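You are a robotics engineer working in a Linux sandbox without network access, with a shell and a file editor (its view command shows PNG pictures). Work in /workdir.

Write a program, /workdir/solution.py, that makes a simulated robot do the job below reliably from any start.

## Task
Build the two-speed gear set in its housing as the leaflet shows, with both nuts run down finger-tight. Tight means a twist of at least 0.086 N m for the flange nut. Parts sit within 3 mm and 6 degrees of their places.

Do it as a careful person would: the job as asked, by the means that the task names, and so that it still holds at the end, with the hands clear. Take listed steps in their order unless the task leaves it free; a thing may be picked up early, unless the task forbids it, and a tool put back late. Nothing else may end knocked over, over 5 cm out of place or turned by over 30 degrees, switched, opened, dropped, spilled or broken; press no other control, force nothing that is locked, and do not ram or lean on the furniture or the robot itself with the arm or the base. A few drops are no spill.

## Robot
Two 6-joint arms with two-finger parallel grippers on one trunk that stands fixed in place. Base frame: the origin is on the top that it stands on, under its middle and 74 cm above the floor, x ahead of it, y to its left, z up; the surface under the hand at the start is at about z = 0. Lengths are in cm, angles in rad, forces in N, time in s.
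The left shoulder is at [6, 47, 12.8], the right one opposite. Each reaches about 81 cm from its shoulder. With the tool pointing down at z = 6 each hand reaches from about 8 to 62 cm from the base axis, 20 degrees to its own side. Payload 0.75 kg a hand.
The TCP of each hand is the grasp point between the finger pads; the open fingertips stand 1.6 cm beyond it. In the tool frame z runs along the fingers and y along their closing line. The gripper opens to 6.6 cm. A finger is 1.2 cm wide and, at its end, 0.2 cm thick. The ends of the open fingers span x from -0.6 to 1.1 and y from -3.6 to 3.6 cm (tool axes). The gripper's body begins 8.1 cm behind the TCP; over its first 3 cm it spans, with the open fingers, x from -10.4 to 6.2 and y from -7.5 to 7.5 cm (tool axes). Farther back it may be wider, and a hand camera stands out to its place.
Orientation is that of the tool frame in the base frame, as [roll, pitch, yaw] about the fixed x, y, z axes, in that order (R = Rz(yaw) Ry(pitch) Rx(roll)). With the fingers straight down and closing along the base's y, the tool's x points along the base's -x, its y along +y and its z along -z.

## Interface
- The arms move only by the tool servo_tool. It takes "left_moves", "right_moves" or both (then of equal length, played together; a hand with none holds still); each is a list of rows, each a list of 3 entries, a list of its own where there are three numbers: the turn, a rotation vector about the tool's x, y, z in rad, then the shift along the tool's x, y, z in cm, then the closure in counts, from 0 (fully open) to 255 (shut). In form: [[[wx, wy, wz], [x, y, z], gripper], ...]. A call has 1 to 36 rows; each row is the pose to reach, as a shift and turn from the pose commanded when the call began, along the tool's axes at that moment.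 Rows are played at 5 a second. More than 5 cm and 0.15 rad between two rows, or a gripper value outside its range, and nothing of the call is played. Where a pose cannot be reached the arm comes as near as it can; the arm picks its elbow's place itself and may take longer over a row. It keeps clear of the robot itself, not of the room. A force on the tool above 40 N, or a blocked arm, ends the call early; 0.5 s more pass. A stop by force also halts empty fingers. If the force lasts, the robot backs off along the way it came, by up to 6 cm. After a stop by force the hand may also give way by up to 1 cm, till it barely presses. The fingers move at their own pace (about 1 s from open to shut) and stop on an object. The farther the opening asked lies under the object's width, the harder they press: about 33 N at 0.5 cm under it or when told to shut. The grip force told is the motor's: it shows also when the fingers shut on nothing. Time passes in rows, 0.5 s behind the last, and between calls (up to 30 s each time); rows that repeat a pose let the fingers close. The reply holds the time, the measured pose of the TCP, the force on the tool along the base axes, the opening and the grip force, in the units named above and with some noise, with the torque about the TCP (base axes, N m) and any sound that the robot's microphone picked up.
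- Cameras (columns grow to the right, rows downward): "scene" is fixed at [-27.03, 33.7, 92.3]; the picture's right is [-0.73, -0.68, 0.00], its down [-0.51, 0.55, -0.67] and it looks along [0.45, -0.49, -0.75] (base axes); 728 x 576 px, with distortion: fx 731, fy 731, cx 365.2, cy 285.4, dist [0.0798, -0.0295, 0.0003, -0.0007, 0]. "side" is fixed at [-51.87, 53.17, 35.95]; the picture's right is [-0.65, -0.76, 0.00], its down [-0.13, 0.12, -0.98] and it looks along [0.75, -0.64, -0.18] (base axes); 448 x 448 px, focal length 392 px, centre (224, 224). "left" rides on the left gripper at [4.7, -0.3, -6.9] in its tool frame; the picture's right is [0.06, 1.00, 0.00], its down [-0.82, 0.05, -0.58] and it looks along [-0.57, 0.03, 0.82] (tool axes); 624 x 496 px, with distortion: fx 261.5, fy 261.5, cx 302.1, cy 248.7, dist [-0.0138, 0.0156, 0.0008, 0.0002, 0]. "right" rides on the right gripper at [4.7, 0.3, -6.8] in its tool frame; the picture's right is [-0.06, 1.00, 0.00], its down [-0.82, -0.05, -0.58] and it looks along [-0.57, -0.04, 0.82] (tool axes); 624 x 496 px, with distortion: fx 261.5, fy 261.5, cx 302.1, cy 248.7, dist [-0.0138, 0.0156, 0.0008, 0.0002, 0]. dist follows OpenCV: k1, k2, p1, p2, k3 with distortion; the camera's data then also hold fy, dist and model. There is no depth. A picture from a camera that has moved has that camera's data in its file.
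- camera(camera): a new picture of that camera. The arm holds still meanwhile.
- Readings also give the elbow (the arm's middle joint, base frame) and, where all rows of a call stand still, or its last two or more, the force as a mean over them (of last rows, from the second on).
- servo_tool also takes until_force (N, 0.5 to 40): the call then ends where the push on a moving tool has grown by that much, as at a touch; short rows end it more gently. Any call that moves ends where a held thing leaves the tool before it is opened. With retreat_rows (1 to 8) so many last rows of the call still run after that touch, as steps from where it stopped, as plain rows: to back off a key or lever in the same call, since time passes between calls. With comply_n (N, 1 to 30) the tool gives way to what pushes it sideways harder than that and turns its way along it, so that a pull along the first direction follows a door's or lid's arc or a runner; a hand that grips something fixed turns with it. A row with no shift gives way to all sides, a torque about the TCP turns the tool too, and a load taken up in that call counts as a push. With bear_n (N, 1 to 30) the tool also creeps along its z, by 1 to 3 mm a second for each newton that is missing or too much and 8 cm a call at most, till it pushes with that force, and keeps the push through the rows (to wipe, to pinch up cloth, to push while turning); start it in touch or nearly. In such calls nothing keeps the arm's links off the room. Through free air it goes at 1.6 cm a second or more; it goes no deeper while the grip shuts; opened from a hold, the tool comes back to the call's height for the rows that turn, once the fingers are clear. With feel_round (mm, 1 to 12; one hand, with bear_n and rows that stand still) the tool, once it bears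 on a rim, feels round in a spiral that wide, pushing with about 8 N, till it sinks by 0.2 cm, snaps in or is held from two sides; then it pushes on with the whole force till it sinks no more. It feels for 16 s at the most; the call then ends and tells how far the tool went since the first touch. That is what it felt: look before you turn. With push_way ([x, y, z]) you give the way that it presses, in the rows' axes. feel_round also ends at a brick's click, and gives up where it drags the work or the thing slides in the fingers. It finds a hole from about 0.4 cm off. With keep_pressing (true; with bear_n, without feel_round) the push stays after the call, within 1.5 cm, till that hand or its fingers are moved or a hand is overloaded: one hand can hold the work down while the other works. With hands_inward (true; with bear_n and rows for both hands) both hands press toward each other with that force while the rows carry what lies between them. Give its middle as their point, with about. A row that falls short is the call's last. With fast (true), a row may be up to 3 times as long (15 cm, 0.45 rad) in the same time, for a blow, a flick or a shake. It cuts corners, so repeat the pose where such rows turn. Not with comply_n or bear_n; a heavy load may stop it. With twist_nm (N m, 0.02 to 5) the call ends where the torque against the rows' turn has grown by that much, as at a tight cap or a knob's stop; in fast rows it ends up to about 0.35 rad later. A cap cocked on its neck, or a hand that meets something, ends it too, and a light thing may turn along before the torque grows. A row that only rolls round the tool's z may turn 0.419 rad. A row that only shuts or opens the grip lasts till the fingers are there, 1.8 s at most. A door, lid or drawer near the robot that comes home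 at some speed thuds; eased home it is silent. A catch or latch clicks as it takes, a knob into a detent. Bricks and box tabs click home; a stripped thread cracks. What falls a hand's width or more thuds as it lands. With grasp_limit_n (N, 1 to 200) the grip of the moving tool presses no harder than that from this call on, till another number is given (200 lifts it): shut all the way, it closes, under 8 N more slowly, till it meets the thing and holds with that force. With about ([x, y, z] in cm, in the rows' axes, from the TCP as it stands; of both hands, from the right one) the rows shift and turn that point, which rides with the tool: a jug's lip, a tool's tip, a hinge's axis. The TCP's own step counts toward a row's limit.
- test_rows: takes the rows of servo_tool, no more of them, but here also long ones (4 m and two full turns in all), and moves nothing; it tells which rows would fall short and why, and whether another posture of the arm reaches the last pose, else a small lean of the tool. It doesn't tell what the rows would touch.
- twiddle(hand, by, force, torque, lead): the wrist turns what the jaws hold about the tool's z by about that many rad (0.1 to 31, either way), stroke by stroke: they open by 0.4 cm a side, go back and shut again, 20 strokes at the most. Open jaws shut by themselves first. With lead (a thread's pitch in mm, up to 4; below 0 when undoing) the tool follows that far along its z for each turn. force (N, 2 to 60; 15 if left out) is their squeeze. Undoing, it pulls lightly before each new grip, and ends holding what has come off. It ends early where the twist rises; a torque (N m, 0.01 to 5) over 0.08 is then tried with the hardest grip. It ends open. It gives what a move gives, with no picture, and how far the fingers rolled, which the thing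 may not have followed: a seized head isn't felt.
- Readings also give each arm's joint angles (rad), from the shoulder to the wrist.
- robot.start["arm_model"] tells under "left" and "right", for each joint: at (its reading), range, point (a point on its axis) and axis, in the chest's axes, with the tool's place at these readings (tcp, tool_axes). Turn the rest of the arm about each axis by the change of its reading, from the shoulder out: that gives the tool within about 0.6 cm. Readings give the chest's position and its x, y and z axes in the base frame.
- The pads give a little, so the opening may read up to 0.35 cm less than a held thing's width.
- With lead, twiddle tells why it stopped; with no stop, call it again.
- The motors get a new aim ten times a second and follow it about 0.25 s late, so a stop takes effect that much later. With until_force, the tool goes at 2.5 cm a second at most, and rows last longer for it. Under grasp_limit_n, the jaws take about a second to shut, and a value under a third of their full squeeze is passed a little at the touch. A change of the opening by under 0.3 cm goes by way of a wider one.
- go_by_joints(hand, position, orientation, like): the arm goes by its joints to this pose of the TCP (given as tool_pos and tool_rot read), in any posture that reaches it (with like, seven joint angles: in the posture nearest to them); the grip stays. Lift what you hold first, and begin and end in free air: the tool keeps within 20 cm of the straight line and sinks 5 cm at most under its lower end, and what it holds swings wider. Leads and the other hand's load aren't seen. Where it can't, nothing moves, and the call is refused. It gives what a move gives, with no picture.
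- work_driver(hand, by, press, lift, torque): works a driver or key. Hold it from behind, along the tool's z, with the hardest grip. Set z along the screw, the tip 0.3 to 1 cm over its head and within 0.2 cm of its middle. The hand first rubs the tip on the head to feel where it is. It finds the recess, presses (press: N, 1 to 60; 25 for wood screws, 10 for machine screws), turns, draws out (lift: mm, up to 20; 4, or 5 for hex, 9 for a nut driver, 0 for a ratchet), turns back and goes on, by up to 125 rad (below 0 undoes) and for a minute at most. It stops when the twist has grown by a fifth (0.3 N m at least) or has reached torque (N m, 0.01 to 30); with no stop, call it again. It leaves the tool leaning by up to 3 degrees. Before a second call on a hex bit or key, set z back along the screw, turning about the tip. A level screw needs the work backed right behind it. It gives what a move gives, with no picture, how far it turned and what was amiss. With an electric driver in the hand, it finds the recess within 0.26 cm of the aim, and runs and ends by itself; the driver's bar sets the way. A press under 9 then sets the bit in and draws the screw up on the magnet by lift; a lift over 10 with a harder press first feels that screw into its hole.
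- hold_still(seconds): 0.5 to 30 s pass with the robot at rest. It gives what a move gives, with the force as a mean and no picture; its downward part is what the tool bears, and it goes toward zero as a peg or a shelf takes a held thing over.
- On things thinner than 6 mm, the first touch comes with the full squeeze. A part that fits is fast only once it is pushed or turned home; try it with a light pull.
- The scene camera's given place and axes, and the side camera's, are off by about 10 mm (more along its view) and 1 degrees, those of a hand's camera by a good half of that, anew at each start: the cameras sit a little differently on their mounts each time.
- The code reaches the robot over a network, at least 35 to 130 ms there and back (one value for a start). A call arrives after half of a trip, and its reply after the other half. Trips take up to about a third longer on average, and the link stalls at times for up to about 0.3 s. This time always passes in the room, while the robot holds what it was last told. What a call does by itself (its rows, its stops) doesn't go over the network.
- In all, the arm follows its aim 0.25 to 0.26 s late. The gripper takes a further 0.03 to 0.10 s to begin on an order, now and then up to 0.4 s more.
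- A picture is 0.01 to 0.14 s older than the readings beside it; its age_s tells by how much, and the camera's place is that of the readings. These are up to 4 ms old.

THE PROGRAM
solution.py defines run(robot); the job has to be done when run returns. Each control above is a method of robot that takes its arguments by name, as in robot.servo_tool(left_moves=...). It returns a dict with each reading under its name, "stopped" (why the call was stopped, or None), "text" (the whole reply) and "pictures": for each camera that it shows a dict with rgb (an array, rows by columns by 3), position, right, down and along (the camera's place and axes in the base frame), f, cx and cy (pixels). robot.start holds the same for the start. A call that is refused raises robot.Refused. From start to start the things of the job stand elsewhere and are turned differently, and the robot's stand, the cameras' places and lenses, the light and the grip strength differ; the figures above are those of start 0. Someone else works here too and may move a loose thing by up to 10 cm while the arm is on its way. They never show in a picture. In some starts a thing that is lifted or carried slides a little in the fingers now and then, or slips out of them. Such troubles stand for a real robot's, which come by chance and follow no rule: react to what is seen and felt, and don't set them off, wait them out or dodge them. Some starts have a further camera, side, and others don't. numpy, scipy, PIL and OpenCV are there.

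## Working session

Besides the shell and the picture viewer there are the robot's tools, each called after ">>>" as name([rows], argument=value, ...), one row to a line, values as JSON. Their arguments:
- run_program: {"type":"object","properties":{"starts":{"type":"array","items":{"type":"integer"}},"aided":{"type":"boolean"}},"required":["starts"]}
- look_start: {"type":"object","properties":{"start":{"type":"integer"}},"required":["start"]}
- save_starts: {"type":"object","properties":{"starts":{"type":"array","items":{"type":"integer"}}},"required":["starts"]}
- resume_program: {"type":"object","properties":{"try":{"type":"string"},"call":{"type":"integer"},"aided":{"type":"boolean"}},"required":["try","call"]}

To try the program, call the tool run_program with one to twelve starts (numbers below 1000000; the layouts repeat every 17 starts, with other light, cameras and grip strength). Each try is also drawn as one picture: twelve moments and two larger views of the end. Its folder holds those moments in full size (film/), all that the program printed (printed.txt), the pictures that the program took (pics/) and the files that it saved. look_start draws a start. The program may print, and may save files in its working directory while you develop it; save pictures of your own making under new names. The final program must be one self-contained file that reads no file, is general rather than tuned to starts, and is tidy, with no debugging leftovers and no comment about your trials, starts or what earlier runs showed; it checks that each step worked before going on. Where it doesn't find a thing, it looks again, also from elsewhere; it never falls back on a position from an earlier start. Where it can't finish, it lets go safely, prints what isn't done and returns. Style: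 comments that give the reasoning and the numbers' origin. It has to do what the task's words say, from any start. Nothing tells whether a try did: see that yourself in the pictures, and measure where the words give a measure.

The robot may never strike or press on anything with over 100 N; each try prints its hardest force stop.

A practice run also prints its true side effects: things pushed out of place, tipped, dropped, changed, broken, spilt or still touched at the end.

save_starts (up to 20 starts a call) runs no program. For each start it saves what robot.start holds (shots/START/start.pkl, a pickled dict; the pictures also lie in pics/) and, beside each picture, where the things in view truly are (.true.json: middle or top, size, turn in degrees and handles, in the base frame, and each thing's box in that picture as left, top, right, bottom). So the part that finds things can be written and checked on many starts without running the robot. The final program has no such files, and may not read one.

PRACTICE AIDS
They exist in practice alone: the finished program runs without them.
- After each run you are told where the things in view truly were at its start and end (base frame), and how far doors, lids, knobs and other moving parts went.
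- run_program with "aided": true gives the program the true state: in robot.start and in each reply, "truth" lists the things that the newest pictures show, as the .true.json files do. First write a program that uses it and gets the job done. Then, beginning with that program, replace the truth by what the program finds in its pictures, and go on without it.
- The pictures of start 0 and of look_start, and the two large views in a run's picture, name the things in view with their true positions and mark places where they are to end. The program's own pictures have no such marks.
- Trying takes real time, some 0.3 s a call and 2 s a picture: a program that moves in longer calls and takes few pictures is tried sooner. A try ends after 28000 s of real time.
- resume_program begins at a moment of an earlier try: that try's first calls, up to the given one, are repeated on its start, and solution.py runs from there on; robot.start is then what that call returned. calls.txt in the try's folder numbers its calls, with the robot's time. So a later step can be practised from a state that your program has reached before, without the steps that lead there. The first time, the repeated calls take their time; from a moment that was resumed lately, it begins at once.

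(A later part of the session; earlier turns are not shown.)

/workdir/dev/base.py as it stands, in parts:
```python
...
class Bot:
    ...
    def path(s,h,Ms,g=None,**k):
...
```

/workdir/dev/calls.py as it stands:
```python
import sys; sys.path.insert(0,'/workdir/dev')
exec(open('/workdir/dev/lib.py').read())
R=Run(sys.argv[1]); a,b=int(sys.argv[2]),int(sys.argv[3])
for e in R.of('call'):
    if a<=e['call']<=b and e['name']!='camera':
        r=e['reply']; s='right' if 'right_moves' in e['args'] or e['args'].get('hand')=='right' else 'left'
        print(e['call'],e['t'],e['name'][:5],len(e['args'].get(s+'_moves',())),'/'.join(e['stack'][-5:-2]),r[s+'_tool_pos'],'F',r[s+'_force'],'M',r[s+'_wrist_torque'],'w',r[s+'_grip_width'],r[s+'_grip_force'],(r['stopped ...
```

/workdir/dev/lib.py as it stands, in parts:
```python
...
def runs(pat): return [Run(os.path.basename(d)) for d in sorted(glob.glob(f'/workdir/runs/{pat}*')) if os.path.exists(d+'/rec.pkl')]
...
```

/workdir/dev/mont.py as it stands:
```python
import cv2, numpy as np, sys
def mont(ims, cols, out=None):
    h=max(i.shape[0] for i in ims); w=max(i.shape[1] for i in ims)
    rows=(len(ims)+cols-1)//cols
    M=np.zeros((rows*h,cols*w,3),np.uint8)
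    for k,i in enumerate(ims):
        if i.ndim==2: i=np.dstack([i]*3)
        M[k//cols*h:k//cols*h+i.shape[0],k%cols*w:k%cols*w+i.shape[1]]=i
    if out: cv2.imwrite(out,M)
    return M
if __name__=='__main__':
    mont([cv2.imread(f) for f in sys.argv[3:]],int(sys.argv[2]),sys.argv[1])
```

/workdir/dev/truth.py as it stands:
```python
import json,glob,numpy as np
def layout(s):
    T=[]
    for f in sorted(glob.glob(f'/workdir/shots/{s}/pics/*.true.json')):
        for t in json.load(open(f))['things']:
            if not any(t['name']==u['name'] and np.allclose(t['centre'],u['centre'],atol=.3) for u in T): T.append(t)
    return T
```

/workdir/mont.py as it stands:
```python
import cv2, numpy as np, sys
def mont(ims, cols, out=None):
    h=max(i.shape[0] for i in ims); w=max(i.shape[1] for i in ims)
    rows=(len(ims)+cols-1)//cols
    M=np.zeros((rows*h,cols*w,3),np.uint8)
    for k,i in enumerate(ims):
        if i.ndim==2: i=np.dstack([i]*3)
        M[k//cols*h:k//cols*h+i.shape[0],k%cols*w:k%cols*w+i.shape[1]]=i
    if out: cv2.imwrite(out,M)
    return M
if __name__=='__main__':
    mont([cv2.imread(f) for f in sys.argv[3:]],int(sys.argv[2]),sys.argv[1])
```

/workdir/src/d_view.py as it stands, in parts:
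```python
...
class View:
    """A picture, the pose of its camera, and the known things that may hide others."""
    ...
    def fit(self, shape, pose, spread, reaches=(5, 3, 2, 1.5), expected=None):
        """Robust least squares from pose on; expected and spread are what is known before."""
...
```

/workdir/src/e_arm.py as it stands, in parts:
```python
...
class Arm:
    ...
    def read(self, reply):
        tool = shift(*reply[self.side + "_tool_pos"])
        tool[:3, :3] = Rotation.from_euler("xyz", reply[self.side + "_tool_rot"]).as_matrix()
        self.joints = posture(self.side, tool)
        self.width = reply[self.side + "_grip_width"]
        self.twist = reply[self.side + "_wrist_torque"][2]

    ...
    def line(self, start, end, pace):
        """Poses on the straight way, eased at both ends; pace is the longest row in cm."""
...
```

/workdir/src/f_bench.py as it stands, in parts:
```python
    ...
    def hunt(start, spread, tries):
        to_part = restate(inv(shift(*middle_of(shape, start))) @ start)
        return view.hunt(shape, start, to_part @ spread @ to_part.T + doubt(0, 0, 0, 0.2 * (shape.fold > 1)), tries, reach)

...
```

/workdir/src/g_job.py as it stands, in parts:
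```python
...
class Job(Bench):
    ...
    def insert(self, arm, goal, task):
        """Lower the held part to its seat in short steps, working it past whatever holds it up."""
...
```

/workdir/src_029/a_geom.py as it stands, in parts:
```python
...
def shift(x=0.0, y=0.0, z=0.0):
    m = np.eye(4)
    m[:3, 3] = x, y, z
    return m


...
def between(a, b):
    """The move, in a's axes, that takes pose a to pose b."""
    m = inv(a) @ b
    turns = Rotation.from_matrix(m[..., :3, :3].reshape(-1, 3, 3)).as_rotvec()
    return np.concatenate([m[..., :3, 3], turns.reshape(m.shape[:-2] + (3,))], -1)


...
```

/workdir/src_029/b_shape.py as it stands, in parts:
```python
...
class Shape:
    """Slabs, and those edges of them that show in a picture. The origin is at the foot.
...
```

View /workdir/v/a.png

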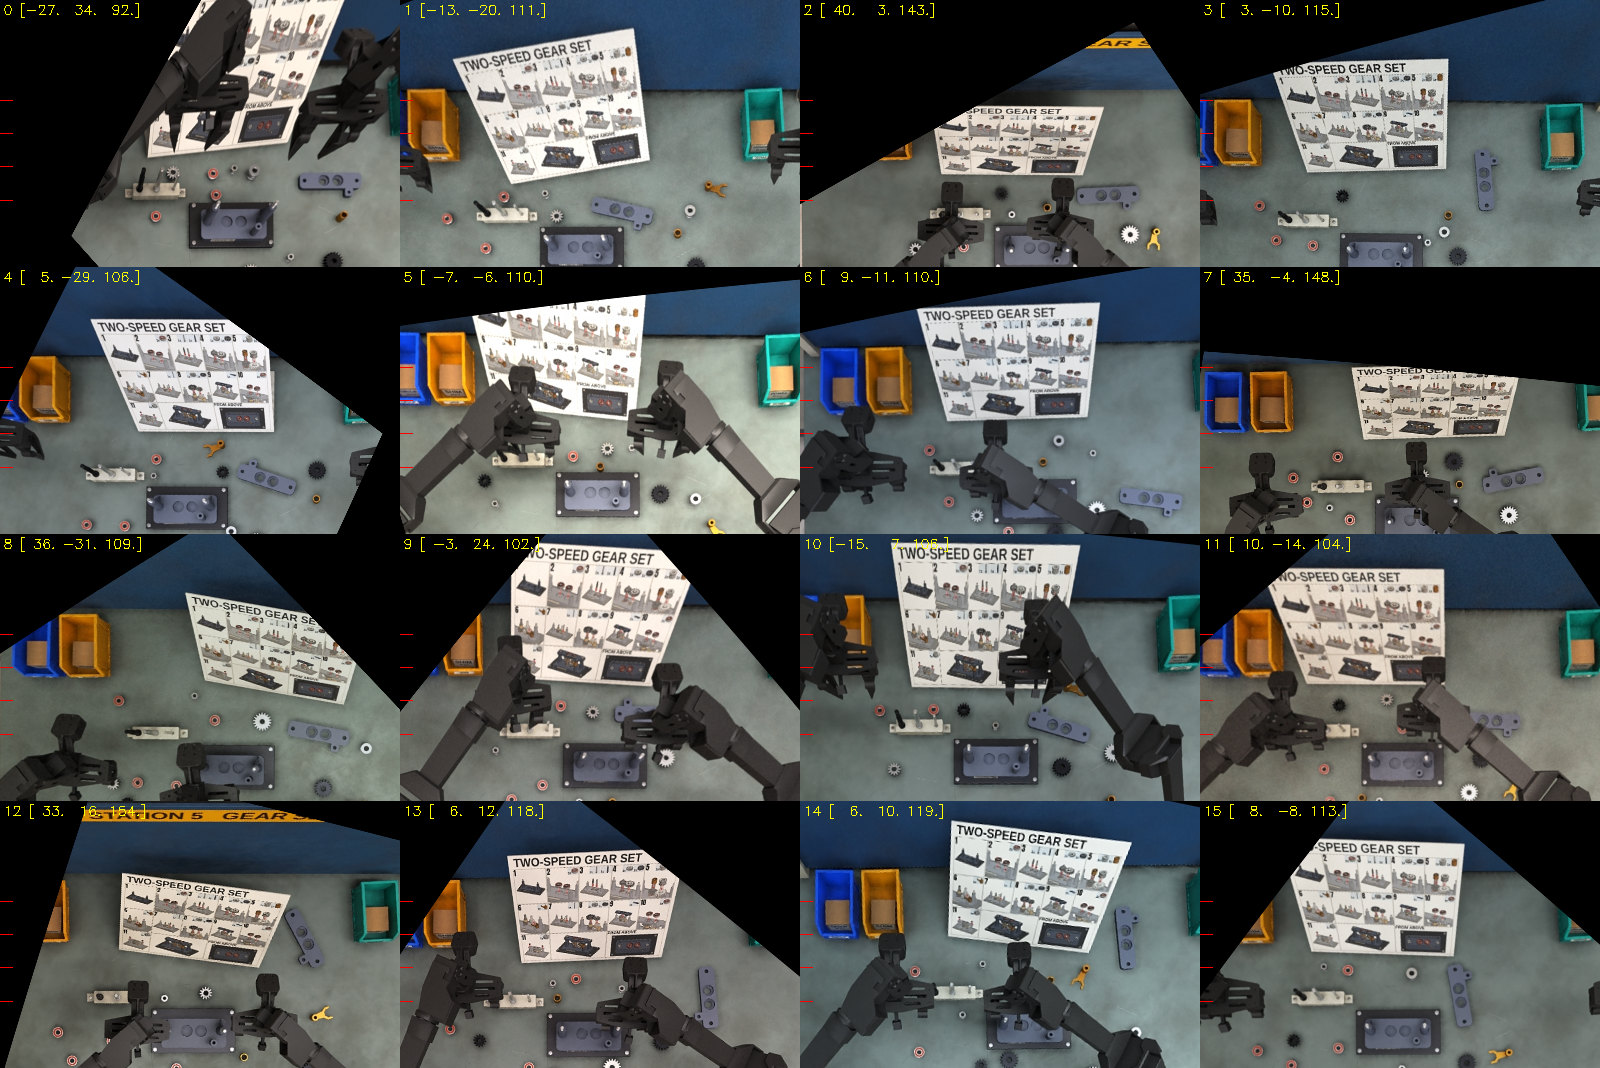

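```bash
cd /workdir && cat > t.py <<'E'
import sys; sys.path.insert(0,'/workdir/dev')
exec(open('/workdir/dev/lib.py').read())
def board(W,H,lean,z0=0.2):
    s=Shape(); D,T=H*np.sin(lean),z0+H*np.cos(lean); c=[(0,-W/2,z0),(D,-W/2,T),(D,W/2,T),(0,W/2,z0)]
    for a,b in zip(c,c[1:]+c[:1]): s.line(a,b,40)
    return s
V=[]
for R in runs('02[5-9]')+runs('03'):
    n=[p for p in R.pics if 'scene' in p]
    if not n: continue
    v=View(dict(R.pics[n[0]],rgb=cv2.imread(f'{R.dir}/im/{n[0]}.png')[...,::-1])); t=time.time()
    s=board(42,29.7,.55)
    f=v.hunt(s,shift(51,0,0),np.diag(np.square([4,12,.5,.01,.1,.12])),40,60); t=time.time()-t
    best=max(((v.fit(board(W,H,.55),f.pose,np.diag(np.square([1,1,.5,.01,.1,.05])),(8,5,3,2)),W,H) for W in (42,42.6) for H in (28.5,29.1,29.7,30.3,31)),key=lambda r:r[0].share)
    print(R.name,'%.1fs'%t,round(f.share,2),f.count,between(np.eye(4),f.pose).round(2),'|',round(best[0].share,2),best[1:],between(np.eye(4),best[0].pose)[[2,4]].round(2))
E
python t.py; W=230 ./lg 031_start63 | awk -F'[][ ]' '$2>=305' | grep "strays\|checked" | cut -c1-150
```

```text
025_start0 1.4s 1.0 129 [53.61 -4.49  1.51  0.02 -0.02  0.13] | 1.0 (42, 29.7) [ 1.57 -0.02]
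025_start1 1.2s 1.0 160 [47.9   5.78  0.87 -0.    0.01  0.17] | 1.0 (42, 29.7) [0.9  0.01]
025_start2 1.4s 1.0 136 [47.61 -3.37  1.57  0.   -0.01 -0.01] | 1.0 (42, 29.1) [1.99 0.  ]
025_start3 1.3s 1.0 147 [49.13  7.21 -0.69 -0.    0.01  0.02] | 1.0 (42, 29.7) [-0.71  0.01]
026_start34 1.1s 1.0 139 [51.09 -6.21  1.01 -0.    0.02  0.11] | 1.0 (42, 29.7) [1.05 0.02]
026_start36 1.2s 1.0 140 [47.95 -1.89  3.79 -0.   -0.01 -0.01] | 1.0 (42, 29.7) [ 3.87 -0.01]
026_start39 1.2s 0.9 113 [57.39 10.18  1.45  0.02 -0.04 -0.07] | 0.9 (42, 28.5) [ 1.54 -0.04]
026_start41 1.3s 1.0 119 [49.82 -9.15 -0.71  0.01 -0.01  0.04] | 1.0 (42, 29.7) [-0.76 -0.01]
027_start4 1.2s 1.0 142 [51.88 -1.02 -2.93 -0.01  0.01 -0.01] | 1.0 (42, 29.7) [-2.98  0.01]
027_start6 1.1s 1.0 156 [54.2  -5.06  0.54 -0.01  0.    0.03] | 1.0 (42, 29.7) [0.55 0.  ]
028_start4 1.2s 1.0 142 [51.88 -1.02 -2.93 -0.01  0.01 -0.01] | 1.0 (42, 29.7) [-2.98  0.01]
028_start6 1.2s 1.0 156 [54.2  -5.06  0.54 -0.01  0.    0.03] | 1.0 (42, 29.7) [0.55 0.  ]
029_start4 1.2s 1.0 142 [51.88 -1.02 -2.93 -0.01  0.01 -0.01] | 1.0 (42, 29.7) [-2.98  0.01]
029_start6 1.2s 1.0 156 [54.2  -5.06  0.54 -0.01  0.    0.03] | 1.0 (42, 29.7) [0.55 0.  ]
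030_start59 1.2s 1.0 160 [ 52.05 -21.41   1.61   0.01   0.    -0.16] | 1.0 (42, 29.7) [1.64 0.  ]
030_start60 1.4s 1.0 113 [55.49  5.81 -1.45 -0.02 -0.02 -0.05] | 1.0 (42, 28.5) [-1.51 -0.02]
030_start61 1.2s 0.98 160 [51.4   4.49  0.01 -0.01 -0.01 -0.01] | 0.97 (42, 29.7) [ 0.03 -0.01]
030_start62 1.5s 1.0 88 [58.39  9.29  0.97  0.   -0.05  0.  ] | 1.0 (42, 28.5) [ 1.03 -0.05]
031_start63 1.1s 1.0 160 [52.65  4.85  1.88  0.02 -0.01 -0.12] | 1.0 (42, 29.1) [2.79 0.  ]
031_start64 1.3s 1.0 111 [53.99  3.85  0.23  0.01 -0.02  0.03] | 1.0 (42, 29.1) [ 0.23 -0.02]
031_start65 1.2s 0.88 107 [57.22 -5.13  0.59  0.03 -0.04 -0.08] | 0.87 (42.6, 29.1) [-0.6  -0.01]
031_start66 1.2s 1.0 160 [52.75  4.77  0.1  -0.01 -0.   -0.03] | 1.0 (42, 29.7) [ 0.11 -0.  ]
[308 499s] strays [(0.44, ([40.75, -4.58, 0.05]), 0.0), (0.24, ([40.67, -4.66, 1.18]), 0.0)] ['bearing plate [41.8, -4.6] z[0.0, 1.0] tilt180 yaw-86.0
[310 518s] checked 0.249 0.161 [40.7 -4.6 0.1] [0.0 -0.0 1.0] ERR [0.6 0.6 0.7] tilt180 yaw179
[312 531s] strays [(0.46, ([40.78, -4.55, 0.09]), 0.01), (0.42, ([40.7 , -4.55, 0.36]), 0.14)] ['bearing plate [41.8, -4.6] z[0.0, 1.0] tilt180 yaw-86
[315 556s] checked 0.36 0.224 [40.9 -4.6 -0.1] [0.0 -0.0 1.0] ERR [2.9 0.7 -1.1] tilt180 yaw180
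[317 575s] strays [(0.23, ([ 41.41, -15.5 , -0.02]), 0.0), (0.21, ([ 39.89, -14.88, 1.18]), 0.0)] ['bearing plate [41.8, -4.6] z[0.0, 1.0] tilt180 yaw
[319 602s] strays [(0.32, ([ 41.52, -15.57, 0.16]), 0.06), (0.31, ([ 41.53, -15.54, 0.06]), 0.0)] ['bearing plate [41.8, -4.6] z[0.0, 1.0] tilt180 yaw
[321 626s] checked 0.281 0.227 [40.9 -4.2 0.1] [0.0 0.0 1.0] ERR [2.0 5.3 1.3] tilt180 yaw180
[323 645s] strays [] ['bearing plate [41.8, -4.6] z[0.0, 1.0] tilt180 yaw-86.0']
[325 668s] strays [(0.17, ([40.53, 0.16, -0.03]), 0.0), (0.12, ([46.88, -7.46, -0.01]), 0.0)] ['bearing plate [41.8, -4.6] z[0.0, 1.0] tilt180 yaw-86.
[327 693s] strays [] ['bearing plate [41.8, -4.6] z[0.0, 1.0] tilt180 yaw-86.0']
[329 716s] strays [] ['bearing plate [41.8, -4.6] z[0.0, 1.0] tilt180 yaw-86.0']
```

```bash
cd /workdir && W=170 ./lg 031_start64 | awk -F'[][ ]' '$2>=224 && $2<=241' | grep -v "fly\|sight"; python dev/calls.py 031_start64 228 240 | cut -d' ' -f1,4,6-; C=4 python dev/show.py 031_start64 3 '(255,130,385,290)' 227 231 234 238 227r 231r 234r 238r
```

```text
[225 357s] held 0.795 44 [-0.7 0.2 0.2 10.9 22.9 -0.0] 0.67 ERR [6.2 0.1 0.4] tilt1 yaw0
[226 360s] bring 8.25 [-0.1 0.1 -0.1 -1.2 5.9 1.4] 0.67
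[227 360s] held 0.778 45 [-0.0 -0.1 -0.2 -11.8 -8.5 -0.1] 0.67 ERR [6.0 -0.5 0.6] tilt1 yaw0
[228 361s] bring 7.4 [1.2 -1.0 1.0 -4.3 -4.0 -0.2] 0.67
[229 363s] bring 6.649 [0.6 -1.0 4.4 -6.1 -1.3 -0.8] 0.67
[230 368s] wiggle 6.585 [0.8 -0.7 0.0 -2.2 -4.5 0.7] 0.67
[231 368s] held 0.75 36 [1.8 -1.6 0.3 -29.1 -34.0 -0.4] 0.67 ERR [6.7 -1.2 0.4] tilt0 yaw0
[231 368s] held 0.769 39 [1.3 -1.2 2.7 -35.0 -40.8 -0.5] 0.67 ERR [6.0 -0.6 2.7] tilt0 yaw0
[232 370s] bring 5.804 [1.0 -0.6 1.1 -3.5 -7.9 -0.5] 0.67
[233 372s] bring 5.063 [1.4 -1.8 4.9 -8.5 -8.9 -0.8] 0.67
[234 377s] wiggle 5.055 [0.4 -0.5 -0.5 -3.2 -4.5 -1.8] 0.67
[235 377s] held 0.714 21 [0.8 -1.1 -0.1 -17.0 -14.5 -0.1] 0.67 ERR [6.0 -0.8 0.5] tilt0 yaw0
[235 377s] held 0.783 23 [4.9 -5.2 -1.8 -140.2 -140.6 -1.3] 0.67 ERR [5.9 -0.7 -1.9] tilt0 yaw0
[236 379s] bring 4.208 [0.1 -0.4 -0.8 -0.1 -2.2 0.2] 0.67
[237 381s] bring 3.273 [-0.1 -0.6 1.5 -3.8 -0.4 0.8] 0.67
[238 381s] held 0.556 9 [0.3 -0.4 -0.0 -7.5 -8.3 -0.1] 0.67 ERR [5.5 -0.4 0.5] tilt0 yaw0
[238 381s] held 0.435 23 [-5.9 5.5 3.4 63.7 65.9 0.4] 0.67 ERR [1.7 3.0 3.7] tilt0 yaw0
[241 384s] seated 0.652 46 [0.5 -0.4 0.8 -12.5 0.7 1572.5] ERR [5.6 0.2 0.8] tilt0 yaw0
[241 384s] TRUTH ['shift rail [27.6, -0.5] z[3.4, 10.2] tilt0 yaw92.0']
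[241 384s] STATE 10
[241 384s] STEP large drive gear right 1.263 pitch 0.3 place 90.599
228 5 [28.18, -0.71, 14.54] F [-3.9, 9.0, -2.1] M [0.09, 0.12, 0.1] w 0.67 23.1 
229 5 [28.14, -0.69, 14.12] F [4.7, -11.2, 1.9] M [0.14, -0.03, -0.06] w 0.67 23.0 
230 24 [28.14, -0.69, 13.63] F [5.2, -14.4, 0.5] M [0.1, 0.05, -0.06] w 0.67 23.0 
232 5 [28.18, -0.69, 12.92] F [-5.2, 11.5, -3.0] M [-0.08, -0.11, 0.1] w 0.67 23.1 
233 5 [28.21, -0.77, 12.56] F [-1.2, -1.5, 8.2] M [0.16, 0.12, 0.03] w 0.67 23.0 
234 24 [28.14, -0.67, 12.01] F [4.8, -14.1, 0.7] M [0.06, 0.03, -0.05] w 0.67 23.6 
236 5 [28.13, -0.7, 11.12] F [1.6, -3.8, 3.7] M [0.04, -0.03, 0.05] w 0.67 23.2 
237 5 [28.12, -0.69, 10.41] F [-0.4, 0.2, 6.3] M [-0.08, 0.0, 0.09] w 0.67 22.8 
239 1 [28.19, -0.62, 10.17] F [2.5, -5.0, 1.7] M [0.05, 0.13, 0.0] w 1.57 0.0 
240 5 [28.19, -0.66, 13.16] F [-1.0, 3.7, -4.3] M [-0.12, 0.05, -0.06] w 1.57 0.1 Traceback (most recent call last):
  File "/workdir/dev/show.py", line 7, in <module>
    n=[p for p in R.pics if p.startswith(a+'_')][0]
      ~~~~~~~~~~~~~~~~~~~~~~~~~~~~~~~~~~~~~~~~~~^^^
IndexError: list index out of range
```

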